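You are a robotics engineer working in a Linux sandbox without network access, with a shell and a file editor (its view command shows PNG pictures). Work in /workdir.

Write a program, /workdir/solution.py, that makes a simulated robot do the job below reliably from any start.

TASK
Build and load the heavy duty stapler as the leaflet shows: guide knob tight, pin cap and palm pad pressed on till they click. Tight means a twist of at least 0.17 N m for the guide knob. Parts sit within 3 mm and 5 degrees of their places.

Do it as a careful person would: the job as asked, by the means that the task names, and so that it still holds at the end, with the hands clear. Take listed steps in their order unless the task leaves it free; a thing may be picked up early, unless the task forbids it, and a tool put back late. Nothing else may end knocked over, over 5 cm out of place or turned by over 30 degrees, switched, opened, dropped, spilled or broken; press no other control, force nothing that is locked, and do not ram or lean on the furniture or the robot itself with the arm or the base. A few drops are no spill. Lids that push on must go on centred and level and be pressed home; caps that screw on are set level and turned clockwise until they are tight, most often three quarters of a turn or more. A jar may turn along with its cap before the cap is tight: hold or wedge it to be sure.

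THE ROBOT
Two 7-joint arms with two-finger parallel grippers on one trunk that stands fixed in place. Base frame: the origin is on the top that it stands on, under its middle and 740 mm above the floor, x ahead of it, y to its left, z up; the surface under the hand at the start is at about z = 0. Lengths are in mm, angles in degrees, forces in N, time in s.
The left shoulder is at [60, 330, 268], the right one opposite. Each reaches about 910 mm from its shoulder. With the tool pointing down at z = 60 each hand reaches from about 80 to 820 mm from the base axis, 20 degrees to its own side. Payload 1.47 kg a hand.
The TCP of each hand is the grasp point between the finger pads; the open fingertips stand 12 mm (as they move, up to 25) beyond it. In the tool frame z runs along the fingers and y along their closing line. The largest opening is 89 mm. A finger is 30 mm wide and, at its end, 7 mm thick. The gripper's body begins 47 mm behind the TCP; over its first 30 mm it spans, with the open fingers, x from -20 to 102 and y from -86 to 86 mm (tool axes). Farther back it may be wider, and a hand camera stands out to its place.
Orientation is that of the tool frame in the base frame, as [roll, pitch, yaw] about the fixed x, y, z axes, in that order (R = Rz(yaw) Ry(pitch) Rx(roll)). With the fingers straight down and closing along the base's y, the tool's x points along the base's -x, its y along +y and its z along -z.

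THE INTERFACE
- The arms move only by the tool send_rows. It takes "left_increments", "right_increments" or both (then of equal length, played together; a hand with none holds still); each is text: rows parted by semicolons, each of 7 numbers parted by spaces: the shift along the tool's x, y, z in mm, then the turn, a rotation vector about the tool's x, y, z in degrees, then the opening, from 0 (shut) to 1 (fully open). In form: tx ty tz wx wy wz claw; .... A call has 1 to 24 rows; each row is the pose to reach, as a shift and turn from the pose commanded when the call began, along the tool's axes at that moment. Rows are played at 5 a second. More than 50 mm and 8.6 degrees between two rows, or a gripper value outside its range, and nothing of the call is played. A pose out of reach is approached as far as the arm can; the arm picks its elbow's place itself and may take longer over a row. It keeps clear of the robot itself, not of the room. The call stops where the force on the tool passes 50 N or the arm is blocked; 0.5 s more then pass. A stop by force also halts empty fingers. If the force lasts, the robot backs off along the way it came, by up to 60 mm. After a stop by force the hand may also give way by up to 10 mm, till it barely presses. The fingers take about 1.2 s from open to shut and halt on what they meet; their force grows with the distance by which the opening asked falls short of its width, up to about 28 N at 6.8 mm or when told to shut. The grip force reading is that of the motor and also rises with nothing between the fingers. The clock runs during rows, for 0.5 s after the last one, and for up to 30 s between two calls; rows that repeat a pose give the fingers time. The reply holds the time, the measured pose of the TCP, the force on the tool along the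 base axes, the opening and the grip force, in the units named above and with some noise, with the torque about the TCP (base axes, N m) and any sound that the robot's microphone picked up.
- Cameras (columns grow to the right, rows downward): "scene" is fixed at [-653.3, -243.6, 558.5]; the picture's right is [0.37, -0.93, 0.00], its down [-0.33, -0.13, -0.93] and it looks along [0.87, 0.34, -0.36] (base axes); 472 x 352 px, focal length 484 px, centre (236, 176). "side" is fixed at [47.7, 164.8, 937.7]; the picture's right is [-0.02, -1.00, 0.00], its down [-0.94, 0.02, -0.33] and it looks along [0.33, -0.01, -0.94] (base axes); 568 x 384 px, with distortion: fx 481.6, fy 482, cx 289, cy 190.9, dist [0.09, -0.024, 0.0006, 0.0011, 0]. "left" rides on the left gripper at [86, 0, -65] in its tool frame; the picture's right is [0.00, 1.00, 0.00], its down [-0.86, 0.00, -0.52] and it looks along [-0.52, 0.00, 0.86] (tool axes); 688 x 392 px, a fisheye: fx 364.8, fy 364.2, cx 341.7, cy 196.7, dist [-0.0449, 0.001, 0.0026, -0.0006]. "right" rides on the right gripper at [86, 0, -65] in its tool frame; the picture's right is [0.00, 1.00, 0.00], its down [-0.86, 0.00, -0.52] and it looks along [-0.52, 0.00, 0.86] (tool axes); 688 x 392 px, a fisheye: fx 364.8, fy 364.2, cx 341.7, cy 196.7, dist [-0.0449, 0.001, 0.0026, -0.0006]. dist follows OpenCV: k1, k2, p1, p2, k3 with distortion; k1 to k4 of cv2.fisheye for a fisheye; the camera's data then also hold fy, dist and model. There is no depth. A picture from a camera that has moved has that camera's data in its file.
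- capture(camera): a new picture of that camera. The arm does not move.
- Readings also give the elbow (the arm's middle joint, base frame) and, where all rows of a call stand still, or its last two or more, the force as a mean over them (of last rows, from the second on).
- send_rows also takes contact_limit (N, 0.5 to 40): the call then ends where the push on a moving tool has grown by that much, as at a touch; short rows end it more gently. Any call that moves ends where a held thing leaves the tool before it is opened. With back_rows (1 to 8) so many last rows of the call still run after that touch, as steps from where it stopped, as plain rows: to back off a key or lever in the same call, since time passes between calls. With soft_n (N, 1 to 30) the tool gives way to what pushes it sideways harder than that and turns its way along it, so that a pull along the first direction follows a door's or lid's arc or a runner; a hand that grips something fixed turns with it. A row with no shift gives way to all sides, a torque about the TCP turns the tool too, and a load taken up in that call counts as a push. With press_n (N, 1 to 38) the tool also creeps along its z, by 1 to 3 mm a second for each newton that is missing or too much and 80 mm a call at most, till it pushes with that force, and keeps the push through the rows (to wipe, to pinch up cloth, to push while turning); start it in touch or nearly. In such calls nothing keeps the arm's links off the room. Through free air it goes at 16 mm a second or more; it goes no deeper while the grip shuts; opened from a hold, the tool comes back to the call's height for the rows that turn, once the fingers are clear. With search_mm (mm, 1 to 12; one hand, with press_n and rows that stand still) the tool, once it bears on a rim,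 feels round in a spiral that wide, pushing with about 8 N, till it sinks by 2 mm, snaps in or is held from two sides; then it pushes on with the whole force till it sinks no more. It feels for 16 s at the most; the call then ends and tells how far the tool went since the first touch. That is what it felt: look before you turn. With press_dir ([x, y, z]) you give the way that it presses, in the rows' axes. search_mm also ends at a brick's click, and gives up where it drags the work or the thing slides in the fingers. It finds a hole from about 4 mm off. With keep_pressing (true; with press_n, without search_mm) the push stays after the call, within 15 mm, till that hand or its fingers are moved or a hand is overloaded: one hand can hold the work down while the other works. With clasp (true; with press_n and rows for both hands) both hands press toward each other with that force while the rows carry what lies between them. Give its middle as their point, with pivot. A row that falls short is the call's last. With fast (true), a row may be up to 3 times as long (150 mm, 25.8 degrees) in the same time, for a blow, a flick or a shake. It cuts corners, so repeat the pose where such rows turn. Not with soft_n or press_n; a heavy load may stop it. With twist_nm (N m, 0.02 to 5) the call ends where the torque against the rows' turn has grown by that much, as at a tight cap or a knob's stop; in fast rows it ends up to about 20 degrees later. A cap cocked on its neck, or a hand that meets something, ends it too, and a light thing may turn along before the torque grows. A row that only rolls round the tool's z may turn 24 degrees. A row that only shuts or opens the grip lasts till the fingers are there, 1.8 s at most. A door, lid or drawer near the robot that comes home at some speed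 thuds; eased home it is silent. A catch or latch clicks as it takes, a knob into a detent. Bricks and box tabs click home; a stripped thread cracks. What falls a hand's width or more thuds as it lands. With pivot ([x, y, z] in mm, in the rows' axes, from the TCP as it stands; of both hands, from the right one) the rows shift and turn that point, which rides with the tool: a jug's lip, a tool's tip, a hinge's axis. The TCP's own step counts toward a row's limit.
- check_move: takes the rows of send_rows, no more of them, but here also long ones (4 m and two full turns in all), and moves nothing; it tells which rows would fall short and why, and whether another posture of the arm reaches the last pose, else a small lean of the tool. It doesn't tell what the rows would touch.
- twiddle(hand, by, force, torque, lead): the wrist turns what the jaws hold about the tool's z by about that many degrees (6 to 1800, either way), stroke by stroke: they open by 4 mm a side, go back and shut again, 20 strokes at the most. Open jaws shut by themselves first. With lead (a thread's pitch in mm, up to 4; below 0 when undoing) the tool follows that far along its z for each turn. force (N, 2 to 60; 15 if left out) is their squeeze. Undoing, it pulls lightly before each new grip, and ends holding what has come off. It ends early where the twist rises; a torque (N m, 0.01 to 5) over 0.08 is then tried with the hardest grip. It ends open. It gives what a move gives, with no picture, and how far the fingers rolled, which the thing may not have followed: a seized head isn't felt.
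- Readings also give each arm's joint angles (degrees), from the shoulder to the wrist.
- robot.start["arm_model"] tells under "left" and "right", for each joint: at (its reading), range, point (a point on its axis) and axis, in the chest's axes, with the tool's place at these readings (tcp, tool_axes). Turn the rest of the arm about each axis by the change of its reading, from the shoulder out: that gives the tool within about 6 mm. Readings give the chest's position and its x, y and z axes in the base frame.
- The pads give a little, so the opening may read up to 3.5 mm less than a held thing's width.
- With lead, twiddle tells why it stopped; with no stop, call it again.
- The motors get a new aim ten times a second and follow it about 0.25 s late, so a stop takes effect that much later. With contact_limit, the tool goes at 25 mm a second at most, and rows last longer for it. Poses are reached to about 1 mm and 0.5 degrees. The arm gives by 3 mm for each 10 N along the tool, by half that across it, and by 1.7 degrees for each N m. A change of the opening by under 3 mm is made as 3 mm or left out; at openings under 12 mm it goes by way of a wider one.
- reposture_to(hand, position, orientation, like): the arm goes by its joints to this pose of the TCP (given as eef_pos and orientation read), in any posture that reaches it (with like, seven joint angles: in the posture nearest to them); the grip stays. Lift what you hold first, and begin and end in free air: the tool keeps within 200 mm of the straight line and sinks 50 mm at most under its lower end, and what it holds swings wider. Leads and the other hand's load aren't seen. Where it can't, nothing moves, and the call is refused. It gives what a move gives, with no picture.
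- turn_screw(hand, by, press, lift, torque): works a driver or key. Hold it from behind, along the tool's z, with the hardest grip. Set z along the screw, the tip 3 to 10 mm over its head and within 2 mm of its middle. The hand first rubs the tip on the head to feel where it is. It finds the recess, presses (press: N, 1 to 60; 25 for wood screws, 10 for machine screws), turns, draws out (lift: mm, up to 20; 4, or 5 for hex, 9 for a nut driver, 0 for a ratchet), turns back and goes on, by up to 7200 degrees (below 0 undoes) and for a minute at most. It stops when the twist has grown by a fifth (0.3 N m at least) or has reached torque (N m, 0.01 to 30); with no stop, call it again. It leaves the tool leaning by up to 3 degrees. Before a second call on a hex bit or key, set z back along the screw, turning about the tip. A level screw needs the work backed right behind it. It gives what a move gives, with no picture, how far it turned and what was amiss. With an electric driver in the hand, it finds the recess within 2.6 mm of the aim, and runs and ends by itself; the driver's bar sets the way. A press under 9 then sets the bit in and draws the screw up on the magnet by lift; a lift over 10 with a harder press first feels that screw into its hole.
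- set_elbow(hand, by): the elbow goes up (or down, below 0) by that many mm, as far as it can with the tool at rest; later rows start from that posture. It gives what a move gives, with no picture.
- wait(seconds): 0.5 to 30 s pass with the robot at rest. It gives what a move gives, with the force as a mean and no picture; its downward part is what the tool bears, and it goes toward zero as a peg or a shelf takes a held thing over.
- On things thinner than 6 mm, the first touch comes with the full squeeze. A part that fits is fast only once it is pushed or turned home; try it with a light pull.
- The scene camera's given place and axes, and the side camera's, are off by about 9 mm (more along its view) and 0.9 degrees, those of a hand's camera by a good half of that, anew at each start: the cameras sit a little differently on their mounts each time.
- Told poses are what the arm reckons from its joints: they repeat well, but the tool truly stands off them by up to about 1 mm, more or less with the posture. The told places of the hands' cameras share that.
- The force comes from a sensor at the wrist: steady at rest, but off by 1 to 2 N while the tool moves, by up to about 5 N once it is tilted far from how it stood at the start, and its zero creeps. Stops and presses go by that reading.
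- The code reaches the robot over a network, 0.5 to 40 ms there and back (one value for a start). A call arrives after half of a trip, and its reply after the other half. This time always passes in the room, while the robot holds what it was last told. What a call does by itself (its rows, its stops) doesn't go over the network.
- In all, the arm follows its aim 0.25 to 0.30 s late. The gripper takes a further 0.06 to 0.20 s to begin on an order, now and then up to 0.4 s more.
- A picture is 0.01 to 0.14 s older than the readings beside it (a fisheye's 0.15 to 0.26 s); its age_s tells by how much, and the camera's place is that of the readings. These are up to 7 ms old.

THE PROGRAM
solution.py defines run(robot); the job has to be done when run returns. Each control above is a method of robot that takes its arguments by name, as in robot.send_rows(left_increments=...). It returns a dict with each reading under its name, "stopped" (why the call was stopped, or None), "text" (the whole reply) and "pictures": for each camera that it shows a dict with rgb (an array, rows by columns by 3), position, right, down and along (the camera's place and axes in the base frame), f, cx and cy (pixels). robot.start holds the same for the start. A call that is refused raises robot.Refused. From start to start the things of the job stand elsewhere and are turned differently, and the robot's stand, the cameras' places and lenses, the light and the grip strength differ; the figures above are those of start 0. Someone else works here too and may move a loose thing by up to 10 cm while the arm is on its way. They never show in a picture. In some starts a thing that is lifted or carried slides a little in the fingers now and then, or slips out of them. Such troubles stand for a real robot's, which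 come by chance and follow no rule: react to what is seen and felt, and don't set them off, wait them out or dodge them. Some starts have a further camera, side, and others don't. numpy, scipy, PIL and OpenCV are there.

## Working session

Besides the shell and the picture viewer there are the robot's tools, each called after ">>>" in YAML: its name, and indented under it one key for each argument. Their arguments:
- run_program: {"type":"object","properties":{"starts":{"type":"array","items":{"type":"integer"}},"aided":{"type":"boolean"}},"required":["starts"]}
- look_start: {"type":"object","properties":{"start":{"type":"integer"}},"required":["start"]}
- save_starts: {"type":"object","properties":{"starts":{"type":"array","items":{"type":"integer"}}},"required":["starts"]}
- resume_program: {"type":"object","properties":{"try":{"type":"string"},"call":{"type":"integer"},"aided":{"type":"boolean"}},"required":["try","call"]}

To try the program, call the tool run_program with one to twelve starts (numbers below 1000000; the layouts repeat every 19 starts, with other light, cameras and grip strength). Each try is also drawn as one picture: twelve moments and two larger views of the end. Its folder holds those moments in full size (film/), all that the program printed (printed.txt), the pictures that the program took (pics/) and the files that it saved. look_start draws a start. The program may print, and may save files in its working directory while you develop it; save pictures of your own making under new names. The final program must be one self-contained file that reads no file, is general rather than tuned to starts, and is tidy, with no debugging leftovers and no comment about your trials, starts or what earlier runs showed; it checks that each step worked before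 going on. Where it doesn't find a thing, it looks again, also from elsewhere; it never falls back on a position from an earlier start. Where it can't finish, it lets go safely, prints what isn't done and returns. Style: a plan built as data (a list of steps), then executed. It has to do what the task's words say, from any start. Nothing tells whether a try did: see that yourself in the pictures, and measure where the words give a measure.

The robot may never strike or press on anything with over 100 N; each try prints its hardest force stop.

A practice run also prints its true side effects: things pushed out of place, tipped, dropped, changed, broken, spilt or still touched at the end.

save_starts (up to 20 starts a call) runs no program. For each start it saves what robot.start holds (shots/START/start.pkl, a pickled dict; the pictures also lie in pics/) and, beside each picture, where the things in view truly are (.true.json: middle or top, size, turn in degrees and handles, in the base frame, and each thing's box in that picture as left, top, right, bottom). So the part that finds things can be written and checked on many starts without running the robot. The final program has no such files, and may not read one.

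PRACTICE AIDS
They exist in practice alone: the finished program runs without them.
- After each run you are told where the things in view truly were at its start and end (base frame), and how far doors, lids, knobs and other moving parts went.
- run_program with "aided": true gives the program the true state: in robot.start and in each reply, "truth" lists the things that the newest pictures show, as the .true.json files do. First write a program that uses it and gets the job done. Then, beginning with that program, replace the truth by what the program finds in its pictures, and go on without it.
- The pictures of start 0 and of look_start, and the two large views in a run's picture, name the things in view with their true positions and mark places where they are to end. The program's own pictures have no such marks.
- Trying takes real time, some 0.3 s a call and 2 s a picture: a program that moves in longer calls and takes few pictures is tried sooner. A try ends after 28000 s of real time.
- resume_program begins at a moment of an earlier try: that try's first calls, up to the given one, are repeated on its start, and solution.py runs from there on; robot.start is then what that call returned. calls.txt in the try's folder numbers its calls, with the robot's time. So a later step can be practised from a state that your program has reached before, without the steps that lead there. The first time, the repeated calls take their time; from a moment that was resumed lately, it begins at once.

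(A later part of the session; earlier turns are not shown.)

View /workdir/pics/m1.png

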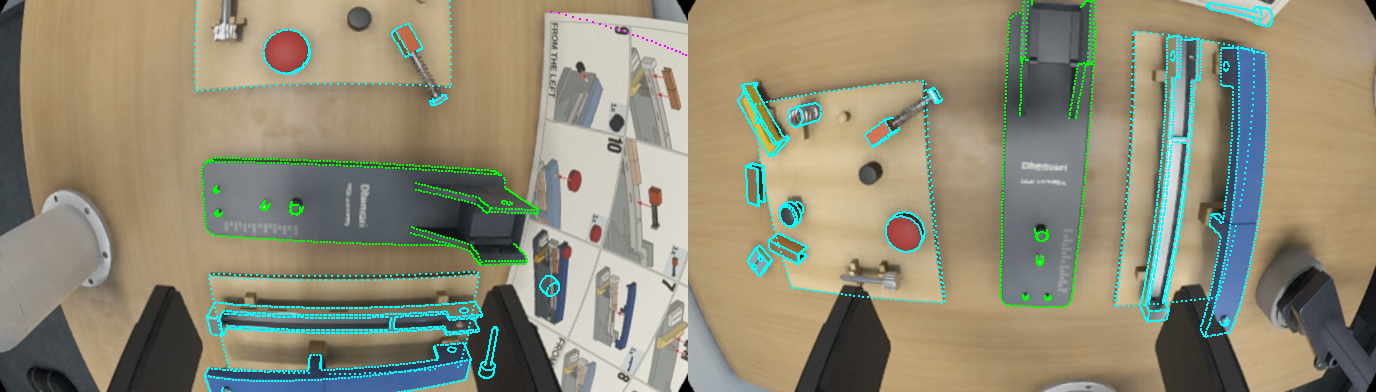

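```bash
cd /workdir; ls; ls dev src; wc src/*.py
```

```text
dev
pics
runs
shots
sol.py
solution.py
src
start0
dev:
ba.py
build.sh
c1.py
c2.py
c3.py
c4.py
cal7.pkl
cal_005_left.pkl
cal_006_left.pkl
cal_006_right.pkl
colour.py
e1.py
e2.py
e3.py
e4.py
lay.py
lay.txt
lib0.py
pf1.py
pf2.py
tools.py
vis.py
x0.py
x1.py
x10.py
x2.py
x3.py
x4.py
x5.py
x6.py
x7.py
x8.py
x9.py

src:
10_math.py
20_shapes.py
40_view.py
45_find.py
   94   314  2413 src/10_math.py
  236  1818 13019 src/20_shapes.py
  212  1333 11092 src/40_view.py
  130   896  7027 src/45_find.py
  672  4361 33551 total
```

```bash
cd /workdir; cat src/10_math.py src/20_shapes.py
```

```text
"""Build and load the heavy duty stapler as its leaflet shows.

The left hand does the work; the right hand backs the hinge pin while its cap is pressed on.
Things are found by fitting simple solid models to pictures of the left hand's camera.
PLAN, at the end of this file, lists the steps.  Units: mm, degrees, N, N m.
"""
import copy
import itertools
from dataclasses import dataclass
from functools import lru_cache

import cv2
import numpy as np
from scipy import ndimage
from scipy.spatial import ConvexHull
from scipy.spatial.transform import Rotation

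inv, norm = np.linalg.inv, np.linalg.norm
X, Y, Z = np.eye(3)


# ---------------------------------------------------------------- poses (4 x 4 matrices)

def unit(v):
    v = np.asarray(v, float)
    return v / (norm(v, axis=-1, keepdims=True) + 1e-12)


def dot(a, b):
    return np.einsum("...i,...i->...", a, b)


def pose(place=(0, 0, 0), axes=np.eye(3)):
    m = np.eye(4)
    m[:3, :3], m[:3, 3] = axes, place
    return m


def shift(x=0.0, y=0.0, z=0.0):
    return pose((x, y, z))


def turn(rotation_vector):
    return pose(axes=Rotation.from_rotvec(rotation_vector, degrees=True).as_matrix())


def turn_of(m):
    return Rotation.from_matrix(m[:3, :3]).as_rotvec(degrees=True)


def apply(m, points):
    return np.asarray(points, float) @ m[:3, :3].T + m[:3, 3]


def angle(a, b):
    return np.degrees(np.arccos(np.clip(dot(unit(a), unit(b)), -1, 1)))


def swing(a, b):
    """The shortest turn that takes direction a to direction b."""
    axis = np.cross(unit(a), unit(b))
    if norm(axis) < 1e-6:
        axis = np.cross(a, np.eye(3)[np.argmin(np.abs(a))])
    return turn(unit(axis) * angle(a, b))


def nudged(m, step):
    """m shifted by step[:3] and turned about its own origin by step[3:], along the outer axes."""
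    return pose(m[:3, 3] + step[:3], turn(step[3:])[:3, :3] @ m[:3, :3])


def step_between(a, b):
    """The step that nudges a to b."""
    return np.r_[b[:3, 3] - a[:3, 3], turn_of(b @ inv(a))]


def apart(a, b):
    step = step_between(a, b)
    return norm(step[:3]), norm(step[3:])


def heading(v):
    return np.degrees(np.arctan2(v[1], v[0]))


def grid(*axes):
    return np.stack(np.meshgrid(*axes, indexing="ij"), -1).reshape(-1, len(axes)).astype(float)


# All poses are kept in the bench's axes: x along the leaflet to its right, y toward it, z up.
BENCH = turn(-135 * Z)
TO_BENCH = inv(BENCH)


# ---------------------------------------------------------------- solid models

class Solid:
    """The convex hull of some points.  Without a paint it only takes up room and hides things."""

    def __init__(self, points, paint=None, fillet=0.0, edged=True):
        self.hull = ConvexHull(points)
        self.corners = self.hull.points[self.hull.vertices]
        self.planes = np.unique(self.hull.equations.round(5), axis=0)
        self.low, self.high = self.corners.min(0), self.corners.max(0)
        self.paint, self.fillet, self.edged = paint, fillet, edged and paint is not None
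        self.frame = np.vstack([self.corners] + [row[:3] for row in self.edge_samples(25.0)])

    def distance(self, points):
        return (points @ self.planes[:, :3].T + self.planes[:, 3]).max(-1)

    def hides(self, points, eye, skin):
        start = points @ self.planes[:, :3].T + self.planes[:, 3] - skin
        end = self.planes[:, :3] @ eye + self.planes[:, 3] - skin
        cut = start / (start - end + 1e-12)
        enter = np.where(start > 0, np.where(end > 0, 2, cut), 0).max(1)
        leave = np.where((end > 0) & (start <= 0), cut, 1).min(1)
        return enter < leave

    def depths(self, eye, rays):
        """How far each ray from the eye goes till it meets the solid."""
        slope = np.tensordot(np.float32(self.planes[:, :3]), rays, (1, 2))
        cut = np.float32(self.planes[:, :3] @ eye + self.planes[:, 3])[:, None, None] / (-1e-9 - slope)
        enter, leave = np.where(slope < 0, cut, 0).max(0), np.where(slope < 0, np.inf, cut).min(0)
        return np.where(enter < leave, enter, np.inf)

    def edge_samples(self, spacing):
        """Rows of: point, tangent, the two faces' normals, length, fillet."""
        points, normals = self.hull.points, self.hull.equations[:, :3]
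        for i, (triangle, neighbours) in enumerate(zip(self.hull.simplices, self.hull.neighbors)):
            for k, j in enumerate(neighbours):
                if j > i and normals[i] @ normals[j] < 0.9999:
                    a, b = points[np.delete(triangle, k)]
                    count = max(1, round(norm(b - a) / spacing))
                    for share in (np.arange(count) + 0.5) / count:
                        yield np.r_[a + share * (b - a), unit(b - a), normals[i], normals[j],
                                    norm(b - a) / count, self.fillet]

    def face_samples(self, spacing):
        """Rows of: point, normal; one for each square of the spacing."""
        a, b, c = self.hull.points[self.hull.simplices].transpose(1, 0, 2)
        area = np.cumsum(norm(np.cross(b - a, c - a), axis=1) / 2)
        k = np.arange(max(1, round(area[-1] / spacing ** 2))) + 0.5
        face = np.searchsorted(area, k / len(k) * area[-1])
        uv = np.outer(k, (0.7548777, 0.5698403)) % 1
        uv = np.where(uv.sum(1, keepdims=True) > 1, 1 - uv, uv)
        points = a[face] + uv[:, :1] * (b - a)[face] + uv[:, 1:] * (c - a)[face]
        return np.c_[points, self.hull.equations[face, :3]]


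def box(x, y, z, *look, **more):
    """Each side is a (from, to) pair or a half width."""
    return Solid(grid(*[s if np.ndim(s) else (-s, s) for s in (x, y, z)]), *look, **more)


def lathe(profile, *look, at=(0, 0), sides=24, **more):
    """A body of revolution about z, from (radius, z) pairs."""
    turns = np.arange(sides) * 2 * np.pi / sides
    return Solid([(at[0] + r * np.cos(t), at[1] + r * np.sin(t), z)
                  for r, z in profile for t in turns], *look, **more)


def prism(x, outline, *look, **more):
    """An outline of (y, z) pairs drawn out along x."""
    return Solid([(side, y, z) for side in x for y, z in outline], *look, **more)


def bore(centre, normal, radius):
    """Edge samples round the mouth of a hole."""
    turns = np.arange(12) * np.pi / 6
    spokes = apply(swing(Z, normal), np.c_[np.cos(turns), np.sin(turns), 0 * turns])
    return [np.r_[np.add(centre, radius * s), np.cross(normal, s), normal, normal, radius * np.pi / 6, 0]
            for s in spokes]


class Shape:
    """A thing made of solids, with sample points on its edges and faces.

    ups: its directions that can point up when it is at rest.  twins: the turns that leave it the same.
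    """

    def __init__(self, solids, bores=(), spacing=2.0, ups=(Z,), twins=(np.eye(4),)):
        self.solids, self.spacing, self.ups, self.twins = solids, spacing, unit(ups), np.array(twins)
        self.corners = np.vstack([s.corners for s in solids])
        self.low, self.high = self.corners.min(0), self.corners.max(0)
        self.radius = norm(self.corners, axis=1).max()
        edges, faces, paints = [np.reshape(bores, (-1, 14))], [], []
        for solid in solids:
            others = [s for s in solids if s is not solid]
            if solid.edged:
                rows = np.array(list(solid.edge_samples(spacing)))
                aside = 0.3 * unit(rows[:, 6:9] - rows[:, 9:12]) - 0.02 * (rows[:, 6:9] + rows[:, 9:12])
                edges.append(rows[(self.distance(rows[:, :3] + aside, others) > 0)
                                  & (self.distance(rows[:, :3] - aside, others) > 0)])
            rows = solid.face_samples(spacing * 1.25)
            faces.append(rows[self.distance(rows[:, :3] + 0.1 * rows[:, 3:], others) > 0])
            paints += [solid.paint or ""] * len(faces[-1])
        self.edges, self.faces, self.paints = np.vstack(edges), np.vstack(faces), np.array(paints)
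        self.skin = np.vstack([self.corners, self.faces[:, :3]])

    def distance(self, points, solids=None, far=40.0):
        """Signed distance of each point from the shape, never too large, and `far` at the most."""
        result = np.full(len(points), far)
        for solid in self.solids if solids is None else solids:
            near = np.all((points > solid.low - far) & (points < solid.high + far), axis=1)
            if near.any():
                result[near] = np.minimum(result[near], solid.distance(points[near]))
        return result

    def hides(self, points, eye, skin=-0.08):
        return np.any([s.hides(points, eye, skin) for s in self.solids], axis=0)

    def apart(self, a, b):
        """Distance and angle between two poses, of which a twin's counts as the same."""
        trace = np.einsum("ij,kij->k", (inv(a) @ b)[:3, :3], self.twins[:, :3, :3]).max()
        return norm(a[:3, 3] - b[:3, 3]), np.degrees(np.arccos(np.clip((trace - 1) / 2, -1, 1)))

    def outline(self, eye):
        """The edge samples seen from the eye: points, tangents, lengths, and which lie on a contour."""
        point, one, two = self.edges[:, :3], self.edges[:, 6:9], self.edges[:, 9:12]
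        sight = unit(eye - point)
        a, b, bend = dot(sight, one), dot(sight, two), dot(one, two)
        contour = (a > 0) != (b > 0)
        seen = np.flatnonzero(contour | ((np.minimum(a, b) > 0.04) & ((bend < 0.75) | (bend > 0.99995))))
        seen = seen[~self.hides(point[seen], eye)]
        rows, contour = self.edges[seen], contour[seen]
        middle = one[seen] + two[seen]
        across = unit(np.cross(sight[seen], rows[:, 3:6]))
        bulge = np.where(contour[:, None], across * np.sign(dot(across, middle))[:, None], unit(middle))
        points = rows[:, :3] + rows[:, 13:] * (bulge - middle / (1 + bend[seen, None]))
        return points, rows[:, 3:6], rows[:, 12], contour


SIDES = (-1, 1)
HALF_TURNS = [turn(a * Z) for a in (0, 180)]
ALL_TURNS = [turn(a * Z) for a in range(0, 360, 2)]
HINGE = np.array([0.0, 118.0, 68.0])

BASE = Shape(
    [Solid([(x * (26 + 10 * np.cos(t)), y * (130 + 10 * np.sin(t)), z) for x in SIDES for y in SIDES
            for t in np.linspace(0, np.pi / 2, 6) for z in (1.5, 18)], "grey", 1.5),
     box(17.7, (96, 140), (18, 54), "grey", edged=False), box(28, 130, (0, 1.5), "grey", edged=False),
     lathe([(2.7, 18), (2.7, 32), (1.9, 33)], "grey", at=(0, -78), sides=12),
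     lathe([(5.4, 18), (5.4, 32.5), (4.3, 34)], "grey", at=(0, -51), sides=16)]
    + [solid for s in SIDES for solid in (
        lathe([(2.5, 18), (2.5, 24), (1.3, 25.5)], "grey", at=(11 * s, -124), sides=12),
        box((17.7 * s, 23.2 * s), (96, 140), (18, 78), "grey"),
        Solid([(x * s, y, z) for x, z in ((17.7, 78), (23.2, 78), (20.3, 84), (23.2, 84))
               for y in (96, 140)], "grey"),
        prism((17.7 * s, 23.2 * s), [(50.5, 18), (96, 18), (96, 56)], "grey"))],
    [bore(HINGE + 23.2 * s * X, s * X, 4.3) for s in SIDES], spacing=3.0)

ANVIL = Shape([box(18, 13, 5, "grey", 0.5)], [bore((11 * x, 0, 5 * z), z * Z, 3.3) for x in SIDES for z in SIDES],
              ups=(Z, Y), twins=HALF_TURNS)

GUIDE = Shape([box(40, 14, (-5, 0), "yellow", 0.4), box(40, (-14, -10.5), (0, 12), "yellow", 0.4)]
              + [box((36.8 * s, 40 * s), 14, (-12, -5), "yellow", 0.4) for s in SIDES],
              [bore((0, 0, 0), Z, 3.6), bore((0, 0, -5), -Z, 3.6)], ups=(Z, Y, (0, -0.44, -0.9)))

KNOB = Shape([lathe([(12.7, 2), (12.7, 10), (10.8, 12)], "black"), lathe([(7.2, -12), (7.2, 2)], "black")],
             ups=(Z, (0, 0.93, 0.36), -Z), twins=ALL_TURNS)

SPRING = Shape([lathe([(9, -18), (9, 18)], "grey", 1.0)], ups=(Z, Y),
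               twins=ALL_TURNS + [m @ turn(180 * X) for m in ALL_TURNS])

MAGAZINE = Shape(
    [box(11, (-135, -121.5), (-12, 16), "grey", 0.5), box(11, (-121.5, 135), (-10, -7), "grey"),
     box(7.8, (44, 48), (-7, 3), "grey"), lathe([(3, -16), (5, -10)], at=(0, -51), sides=8)]
    + [solid for s in SIDES for solid in (box((7.8 * s, 11 * s), (-121.5, 100), (-7, 3), "grey"),
                                          box((7.8 * s, 11 * s), (100, 135), (-7, 14), "grey"))],
    [bore((11 * s, 118, 4), s * X, 4.3) for s in SIDES], spacing=2.5)

STRIP = Shape([box(6.5, 22.5, (9, 10), "copper")] + [box((5.5 * s, 6.5 * s), 22.5, (-10, 9), "copper") for s in SIDES],
              ups=(Z, X, -Z), twins=HALF_TURNS)

PUSHER = Shape([box(6.5, (-36, -12), 10.5, "orange", 0.7), box(6.5, (32, 36), (-10.5, 1.5), "grey", 0.5),
                Solid([(4.5 * np.cos(t), y, 4.5 * np.sin(t) - 4) for y in (-12, 32)
                       for t in np.arange(8) * np.pi / 4], "grey", edged=False)], ups=(Z, X, -X, -Z))

LEVER = Shape(
    [prism((-16.5, 16.5), outline, "blue", 1.3) for outline in (
        [(-137.7, 11.3), (-137.7, 24.7), (-99, 24.7), (-99, 10)],
        [(-99, 10), (-99, 24.7), (-18, 16.7), (-18, 1.5)],
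        [(-18, 1.5), (-18, 16.7), (137.7, -1), (137.7, -7.8), (102.5, -7.8)])]
    + [lathe([(4, 24.7), (4, 30), (2.3, 32)], "grey", at=(0, -117), sides=12), box(6, (-124, -118), (-4, 12))]
    + [solid for s in SIDES for solid in (box((8 * s, 16.3 * s), (-33, -21), (-22, 4), "blue", 0.5),
                                          box((12.5 * s, 16.5 * s), (102.5, 137.7), (-31.3, -7.8), "blue", 0.5))],
    [bore((16.5 * s, 120.5, -21), s * X, 4.3) for s in SIDES], spacing=3.0)

PIN = Shape([lathe([(9.3, 21.6), (9.3, 34.5), (8.3, 35.5)], "grey"),
             lathe([(1.5, -35.5), (3.4, -32.2), (3.4, 21.6)], "grey", sides=16)], ups=(Y, (0, 1, 0.11)), twins=ALL_TURNS)

CAP = Shape([lathe([(10, -8), (10, 6), (8.7, 8)], "black")], [bore((0, 0, -8), -Z, 4)],
            ups=(Z, Y), twins=ALL_TURNS)

PAD = Shape([lathe([(19, -8), (19, 2.5), (13, 6.6), (4, 8)], "red", sides=32)], [bore((0, 0, -8), -Z, 4.5)],
            ups=(Z, Y, -Z), twins=ALL_TURNS)

LEAFLET = Shape([prism((-210, 210), [(-96, 0), (-74, 32), (-70, 0)], "grey", edged=False),
                 prism((-210, 210), [(-74, 32), (90, 265), (96, 265), (96, 0), (-70, 0)])],
                [np.r_[x, -96, 2, X, -Y, Z, 10, 0] for x in range(-205, 210, 10)], spacing=10.0)

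SMALL_BOARD = Shape(
    [box(105, 115, (0, 8), "board"), lathe([(4.5, 8), (4.5, 16)], at=(25, 88), sides=8)]
    + [box((x - 4, x + 4), (70, 106), (8, 17)) for x in (-72, -28)]
    + [solid for x in (11, 46) for solid in (box((x - 3, x + 3), (-95, -65), (8, 20)),
                                             box((x - 3, x + 3), (-90, -70), (20, 25)))], spacing=6.0)

LONG_BOARD = Shape(
    [box(65, 140, (0, 8), "board")] + [box((-46, -8), (y - 5, y + 5), (8, 18)) for y in (-96, 99)]
    + [box((13, 57), (-38, -22), (8, 26)), box((13, 57), (108, 128), (8, 17))], spacing=6.0)

ROOM = Shape([lathe([(72, 0), (72, 380)], at=(60, 330 * s), sides=12) for s in SIDES]
             + [lathe([(45, 0), (45, 600)], sides=8)], spacing=100.0)


def reach_of(opening):
    """How far the fingertips stand beyond the TCP: the fingers swing on 55 mm links."""
    return np.sqrt(55.0 ** 2 - (opening / 2 - 9.0) ** 2) - 30.0


@lru_cache(maxsize=None)
def fingers(opening):
    tip, half = reach_of(opening), opening / 2
    plate = [(x * a, tip - back) for x in SIDES for a, back in ((15.8, 38), (15.8, 4.2), (14.9, 2.1), (12.8, 1.2))]
    return Shape([solid for s in SIDES for solid in (
        Solid([(x, s * (half + y), z) for x, z in plate for y in (0, 7)], "black"),
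        box(8, (s * (half + 7), s * (half + 15)), (tip - 40, tip - 9)),
        box(16, (s * (half + 2), s * (half + 18)), (tip - 58, tip - 38)))], spacing=2.4)
```

```bash
cd /workdir; cat src/40_view.py src/45_find.py
```

```text
# ---------------------------------------------------------------- pictures

def sample(image, pixels):
    """Values of an image between its pixels; pixels is an array of rows by columns by 2."""
    return cv2.remap(image, pixels.astype(np.float32), None, cv2.INTER_LINEAR)


def tones_of(rgb):
    """For each pixel, the logarithms of red over green, of green over blue, and of green."""
    level = np.log(cv2.GaussianBlur(rgb.astype(np.float32), (0, 0), 1.0) + 4)
    return level @ np.float32([[1, -1, 0], [0, 1, -1], [0, 1, 0]]).T


# A pixel has a paint as far as each weighted sum of its tones, less the table's, has gone from one bound to the other.
PAINTS = {
    "grey": [((0.55, 0.83, 0), -0.08, -0.2), ((0, 1, 0), -0.7, -0.5)],
    "black": [((0.3, 0.5, 1), -0.5, -0.9), ((1, 0, 0), 0.2, 0.1), ((0, 1, 0), 0.4, 0.2), ((0, 1, 0), -0.7, -0.5)],
    "blue": [((0, 1, 0), -0.42, -0.6)],
    "yellow": [((-3, 1, 0), 0.12, 0.3), ((0, 1, 0), 0.2, 0.4)],
    "copper": [((1, -0.3, 0), 0.03, 0.08), ((1, 0, 0), 0.02, 0.08), ((1, -0.4, 0), 0.32, 0.22)],
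    "orange": [((1, -0.4, 0), 0.17, 0.3), ((1, -1, 0), 0.85, 0.65)],
    "red": [((1, -1, 0), 0.5, 0.75), ((1, 0, 0), 0.3, 0.45)],
    "board": [((1, -0.5, 0), 0.0, -0.03), ((0, 1, 0), -0.2, -0.1)],
}
LOOK_ALIKES = [{"grey", "black"}, {"copper", "orange"}, {"orange", "red"}]


class Camera:
    """A hand camera: its pose in the tool frame and the table's tones, both found as the job goes on."""

    def __init__(self, picture, tool):
        axes = Rotation.from_matrix(np.c_[picture["right"], picture["down"], picture["along"]]).as_matrix()
        self.mount = inv(tool) @ TO_BENCH @ pose(picture["position"], axes)
        self.focal = np.array([picture["f"], picture["fy"]])
        self.centre = np.array([picture["cx"], picture["cy"]])
        self.distortion = np.r_[picture["dist"][::-1], 1]
        self.size = np.array(picture["rgb"].shape[1::-1])
        self.table = np.zeros(2, np.float32)
        spots = (np.dstack(np.meshgrid(*[np.arange(0, n, 2) for n in self.size])) + 0.01 - self.centre) / self.focal
        thetas = np.linspace(0, 1.6, 200)
        theta = np.interp(norm(spots, axis=2), thetas * np.polyval(self.distortion, thetas ** 2), thetas)
        self.rays = np.float32(np.dstack([unit(spots) * np.sin(theta)[..., None], np.cos(theta)]))

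    def project(self, points):
        off_axis = np.hypot(points[..., 0], points[..., 1]) + 1e-9
        theta = np.arctan2(off_axis, points[..., 2])
        scale = theta * np.polyval(self.distortion, np.minimum(theta, 1.6) ** 2) / off_axis
        return self.centre + self.focal * points[..., :2] * scale[..., None]


class View:
    """A picture, with the pose and opening that the hand had."""

    def __init__(self, camera, rgb, tool, opening):
        self.camera, self.rgb, self.tool = camera, rgb, tool
        self.fingers = fingers(round(opening, 1))
        level = cv2.GaussianBlur(rgb.astype(np.float32), (0, 0), 0.7)
        channels = level @ np.float32([[1, 1, 1], [3.5, -3.5, 0], [1.5, 1.5, -3]]).T / 3
        self.slopes = [cv2.Sobel(channels, -1, 1 - k, k, scale=1 / 8) for k in (0, 1)]
        self.grain = np.median(norm(self.slopes[0][::3, ::3], axis=2))
        self.paints, self.patches, self.taken = {}, {}, {}
        self.depth = np.full(camera.rays.shape[:2], np.inf, np.float32)

    @property
    def frame(self):
        return self.tool @ self.camera.mount

    @property
    def eye(self):
        return self.frame[:3, 3]

    def project(self, points):
        return self.camera.project(apply(inv(self.frame), points))

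    def painted(self, paint):
        """For each pixel, from -1 to 1: how surely it has that paint."""
        if paint not in self.paints:
            tones = tones_of(self.rgb)
            tones[..., :2] -= self.camera.table
            some = tones[::4, ::4].reshape(-1, 3)
            tones[..., 2] -= np.median(some[np.argsort(norm(some[:, :2], axis=1))[:len(some) // 3], 2])
            self.paints[paint] = np.float16(2 * np.prod([np.clip((tones @ np.float32(weights) - a) / (b - a), 0, 1)
                                                         for weights, a, b in PAINTS[paint]], axis=0) - 1)
        return self.paints[paint]

    def draw(self, shape, place):
        """For each solid in view: its paint, a window of the picture at half size, and its depths there."""
        back = inv(place) @ self.frame
        for solid in shape.solids:
            pixels = self.project(apply(place, solid.frame)) / 2
            low, high = np.int32(np.clip([pixels.min(0) - 1, pixels.max(0) + 2], 0, self.camera.size // 2))
            if np.all(low < high):
                window = np.s_[low[1]:high[1], low[0]:high[0]]
                yield solid.paint, window, solid.depths(back[:3, 3], self.camera.rays[window] @ np.float32(back[:3, :3].T))

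    def among(self, bodies):
        """This view, knowing what the fingers and these (shape, pose) pairs cover of it."""
        view = copy.copy(self)
        view.depth, view.taken = self.depth.copy(), {}
        for shape, place in [(self.fingers, self.tool), *bodies]:
            key = id(shape), (inv(place) @ self.frame).tobytes()
            if key not in self.patches:
                self.patches[key] = list(self.draw(shape, place))
            for paint, window, depths in self.patches[key]:
                view.depth[window] = np.minimum(view.depth[window], depths + 12 * (paint == "board"))
                view.taken.setdefault(paint, np.zeros(view.depth.shape, np.uint8))[window] |= np.isfinite(depths)
        view.depth = cv2.erode(view.depth, None)
        view.taken = {paint: cv2.dilate(mask, None) > 0 for paint, mask in view.taken.items()}
        return view

    def sees(self, points):
        """Which points are in sight, and their columns and rows."""
        pixels = np.int32(self.project(points).round())
        inside = np.clip(pixels, 4, self.camera.size - 5)
        columns, rows = inside.T
        near = norm(points - self.eye, axis=1) < self.depth[rows // 2, columns // 2] + 4
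        return np.all(pixels == inside, axis=1) & near, columns, rows

    def votes(self, points, paint):
        """How surely each point is in front of that paint, and whether the view can tell."""
        seen, columns, rows = self.sees(points)
        for other, mask in self.taken.items():
            if other in (None, paint) or {other, paint} in LOOK_ALIKES:
                seen &= ~mask[rows // 2, columns // 2]
        return np.float32(self.painted(paint)[rows, columns]) * seen, seen

    def edge_geometry(self, points, tangents):
        """For edge samples: pixel, normal in the picture, and pixels moved along it for each mm."""
        pixels = self.project(points)
        along = unit(self.project(points + 0.1 * tangents) - pixels)
        normals = along[..., ::-1] * (1, -1)
        across = unit(np.cross(points - self.eye, tangents))
        rate = dot(self.project(points + 0.1 * across) - pixels, normals) / 0.1
        return pixels, normals, across * rate[..., None]

    def match_edges(self, shape, place, spread):
        """Look for the shape's edges within about `spread` pixels of where they should be."""
        points, tangents, lengths, contour = shape.outline(apply(inv(place), self.eye))
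        points, tangents = apply(place, points), tangents @ place[:3, :3].T
        seen = self.sees(points)[0]
        if seen.sum() < 4:
            return None
        pixels, normals, rates = self.edge_geometry(points[seen], tangents[seen])
        along = normals[:, ::-1] * (1, -1)
        offsets = np.arange(-round(5 * spread) - 2, round(5 * spread) + 3) / 2
        line = pixels[:, None] + offsets[:, None] * normals[:, None]
        dx, dy = (sum(sample(s, line + k * along[:, None]) for k in (-1.5, 0, 1.5)) / 3 for s in self.slopes)
        across, beside = (norm(dx * d[:, :1, None] + dy * d[:, 1:, None], axis=2) for d in (normals, along))
        before, here, after = across[:, :-2], across[:, 1:-1], across[:, 2:]
        power = np.maximum(here - 1.5 * beside[:, 1:-1] - 0.7 * self.grain, 0) * (here > before) * (here >= after)
        found = offsets[1:-1] + 0.25 * np.clip((after - before) / np.maximum(2 * here - before - after, 1e-6), -1, 1)
        strength = power / (power + 4)
        best = np.arange(len(found)), np.argmax(strength * np.exp(-0.5 * (found / spread) ** 2), axis=1)
        foreshortening = norm(np.cross(unit(points[seen] - self.eye), tangents[seen]), axis=1)
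        return Matches(points[seen], rates, found[best], strength[best], lengths[seen] * foreshortening, contour[seen])


@dataclass
class Matches:
    points: np.ndarray
    rates: np.ndarray
    offsets: np.ndarray
    strengths: np.ndarray
    lengths: np.ndarray
    contour: np.ndarray

    def weights(self, spread):
        return (self.strengths * self.lengths * np.where(self.contour, 1, 0.4)
                / (1 + (self.offsets / (0.6 * spread)) ** 2) ** 2)

    def jacobian(self, centre):
        """Pixels moved for each mm and degree by which the points are nudged about a centre."""
        return np.c_[self.rates, np.radians(np.cross(self.points - centre, self.rates))]


def fit(shape, place, views, leeway=(5, 5, 5, 10, 10, 10), spreads=(4, 3, 2, 1.5, 1.2, 1.2), axes=np.eye(3)):
    """Move the shape till its edges lie on those in the views.

    leeway tells how far it may be from `place`, in mm and degrees along the given axes.
    """
    both = np.kron(np.eye(2), axes)
    prior = both @ np.diag(3.0 / np.square(leeway)) @ both.T
    result = place
    for spread in spreads:
        left, right = prior.copy(), prior @ step_between(result, place)
        for view in views:
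            matches = view.match_edges(shape, result, spread)
            if matches:
                jacobian = matches.jacobian(result[:3, 3])
                weighted = jacobian.T * matches.weights(spread)
                left, right = left + weighted @ jacobian, right + weighted @ matches.offsets
        result = nudged(result, np.linalg.solve(left, right))
    return result


def fit_mount(camera, views, base, spreads):
    """Adjust the camera's mount and the stapler base's pose till base and fingers fit all views."""
    for spread in spreads:
        left, right = np.diag([1, 1, 1, 30, 30, 30, 1, 1, 1, 30, 30, 30.0]), np.zeros(12)
        for view in views:
            for shape, place in ((BASE, base), (view.fingers, view.tool)):
                matches = view.match_edges(shape, place, spread)
                if matches:
                    jacobian = np.c_[-matches.jacobian(view.eye) @ np.kron(np.eye(2), view.tool[:3, :3]),
                                     matches.jacobian(base[:3, 3]) * (shape is BASE)]
                    weighted = jacobian.T * matches.weights(spread) * (1 if shape is BASE else 0.1 * (spread < 5))
                    left, right = left + weighted @ jacobian, right + weighted @ matches.offsets
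        step = np.linalg.solve(left, right)
        camera.mount, base = nudged(camera.mount, step[:6]), nudged(base, step[6:])
    return base


# ---------------------------------------------------------------- finding things

FREE = np.array([5, 5, 5, 10, 10, 10.0])
LEVEL = np.array([5, 5, 5, 0.02, 0.02, 10])
RESTING = np.array([5, 5, 0.3, 0.02, 0.02, 10])
SURFACES = (0.0, 8.0)
PROBES = 80


def clearance(points, bodies, far=20.0):
    """Each point's distance from the table and from these (shape, pose) pairs, `far` at the most."""
    result = np.minimum(points[:, 2], far)
    for shape, place in bodies:
        local = apply(inv(place), points)
        near = np.all((local > shape.low - far) & (local < shape.high + far), axis=1)
        if near.any():
            result[near] = np.minimum(result[near], shape.distance(local[near], far=far))
    return result


def agreement(shape, place, views):
    """How well the shape's edges, and how well its paints, agree with the views; each is 1 at the most."""
    found, length, votes, area = 0.0, shape.radius / 2, 0.0, 10.0
    for view in views:
        matches = view.match_edges(shape, place, 1.2)
        if matches:
            weights = matches.lengths * np.where(matches.contour, 1, 0.3)
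            found += weights @ (matches.strengths * np.exp(-0.5 * matches.offsets ** 2))
            length += weights.sum()
        eye = apply(inv(place), view.eye)
        facing = dot(shape.faces[:, 3:], unit(eye - shape.faces[:, :3]))
        for paint in set(shape.paints) - {""}:
            k = np.flatnonzero((shape.paints == paint) & (facing > 0.1))
            k = k[~shape.hides(shape.faces[k, :3], eye)]
            vote, seen = view.votes(apply(place, shape.faces[k, :3]), paint)
            votes, area = votes + facing[k] @ vote, area + facing[k] @ np.where(seen, 1, 0.15)
    return found / length, votes / area


class Volume:
    """A box of voxels, each holding how far the views agree that it has one of the shape's paints."""

    def __init__(self, shape, views, low, high, step):
        self.low, self.step = np.asarray(low, float), step
        axes = [np.arange(a, b, step) for a, b in zip(low, high)]
        self.size, points = np.array([len(a) for a in axes]), grid(*axes)
        paints = sorted(set(shape.paints) - {""}, reverse=True)
        self.layers = []
        for paint in paints:
            total, count = sum(np.array(view.votes(points, paint)) for view in views)
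            self.layers.append(ndimage.gaussian_filter(((total - 0.5) / (count + 1)).reshape(self.size), 0.7))
        self.layers = np.array(self.layers)
        k = np.flatnonzero(shape.paints != "")
        k = k[np.linspace(0, len(k) - 1, PROBES).astype(int)]
        halo = shape.faces[k, :3] + 14 * shape.faces[k, 3:]
        self.outside, self.normals = shape.distance(halo) > 10, shape.faces[k, 3:]
        self.probes = np.vstack([shape.faces[k, :3], halo])
        self.layer = np.array([paints.index(p) for p in shape.paints[np.r_[k, k]]])

    def peaks(self, radius, count):
        """The middles of the most marked blobs of about that radius."""
        sigma = np.clip(radius / 4, 3, 10) / self.step
        smooth = ndimage.gaussian_filter(self.layers[0], (sigma, sigma, min(sigma, 1)))
        smooth -= 0.7 * ndimage.uniform_filter(smooth, (round(12 * sigma), round(12 * sigma), 1))
        top = smooth.max(2)
        spots = np.argwhere(top == ndimage.maximum_filter(top, round(4 * sigma) + 1))
        spots = spots[np.argsort(-top[tuple(spots.T)])[:count]]
        return self.low + self.step * np.c_[spots, smooth.argmax(2)[tuple(spots.T)]]

    def values(self, places):
        points = self.probes @ places[:, :3, :3].transpose(0, 2, 1) + places[:, None, :3, 3]
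        i, j, k = np.clip(np.int32((points - self.low) / self.step + 0.5), 0, self.size - 1).transpose(2, 0, 1)
        values = self.layers[self.layer, i, j, k]
        sideways = self.outside & (np.abs(places[:, 2, :3] @ self.normals.T) < 0.6)
        return values[:, :PROBES].mean(1) - 0.4 * (values[:, PROBES:] * sideways).sum(1) / (sideways.sum(1) + 0.1)

    def climb(self, places, strides, chance):
        """Let each pose wander uphill in ever smaller steps; gives the poses and their values."""
        values = self.values(places)
        for scale in np.geomspace(1, 0.08, 70):
            steps, trials = chance.normal(size=(len(places), 6)) * strides * scale, places.copy()
            trials[:, :3, 3] += steps[:, :3]
            trials[:, :3, :3] = Rotation.from_rotvec(steps[:, 3:], degrees=True).as_matrix() @ places[:, :3, :3]
            new = self.values(trials)
            places, values = np.where((new > values)[:, None, None], trials, places), np.maximum(new, values)
        return places, values


def guesses(shape, volume, spots, tumbles, count):
    """Likely poses of the shape round those spots, each with the leeway that it has."""
    chance, kinds = np.random.default_rng(0), []
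    for up in shape.ups:
        height = -(shape.corners @ up).min()
        kinds += [(RESTING, swing(up, Z), height + z) for z in (SURFACES if tumbles else SURFACES[:1])]
    if tumbles:
        kinds += [(LEVEL, swing(shape.ups[0], Z), None), (FREE, None, None)]
    found = []
    for leeway, lie, height in kinds:
        places = np.array([pose(spot) for spot in spots for _ in range(16 if lie is not None else 20 * count)])
        if lie is None:
            places[:, :3, :3] = Rotation.random(len(places), chance).as_matrix()
        else:
            places = places @ np.array([turn(22.5 * k * Z) @ lie for k in range(16)] * len(spots))
        if height is not None:
            places[:, 2, 3] = height
        places, values = volume.climb(places, (leeway > 1) * np.repeat([shape.radius / 5, 20], 3), chance)
        kept = []
        for k in np.argsort(-values):
            if len(kept) < count * (3 if lie is None else 1) and not any(
                    np.all(np.less(shape.apart(places[k], places[j]), (shape.radius / 4, 22))) for j in kept):
                kept.append(k)
        found += [(values[k], places[k], leeway) for k in kept]
    best = max(value for value, _, _ in found)
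    return [(place, leeway) for value, place, leeway in found if value > best - 0.3]


def find(shape, views, bodies, low, high, step, tumbles=True, spots=4, count=2):
    """The shape's likeliest pose between two corners and among known bodies, and a mark of up to 1.5 for it."""
    views = [view.among(bodies) for view in views]
    volume = Volume(shape, views, low, high, step)
    marks = []
    for guess, leeway in guesses(shape, volume, volume.peaks(shape.radius, spots), tumbles, count):
        place = fit(shape, guess, views, leeway, (9, 7, 5) * (step > 5) + (4, 3, 2, 1.5, 1.2))
        edges, paints = agreement(shape, place, views)
        gap = abs(clearance(apply(place, shape.skin), bodies).min()) * tumbles
        mark = edges + 0.5 * paints - 0.03 * np.clip(gap - 1.5, 0, 5) - 0.03 * (leeway is FREE) - 0.01 * (leeway is LEVEL)
        marks.append((mark + 0.02 * place[2, :3] @ shape.ups[0], place, edges, paints, leeway))
    return sorted(marks, key=lambda m: -m[0])
```

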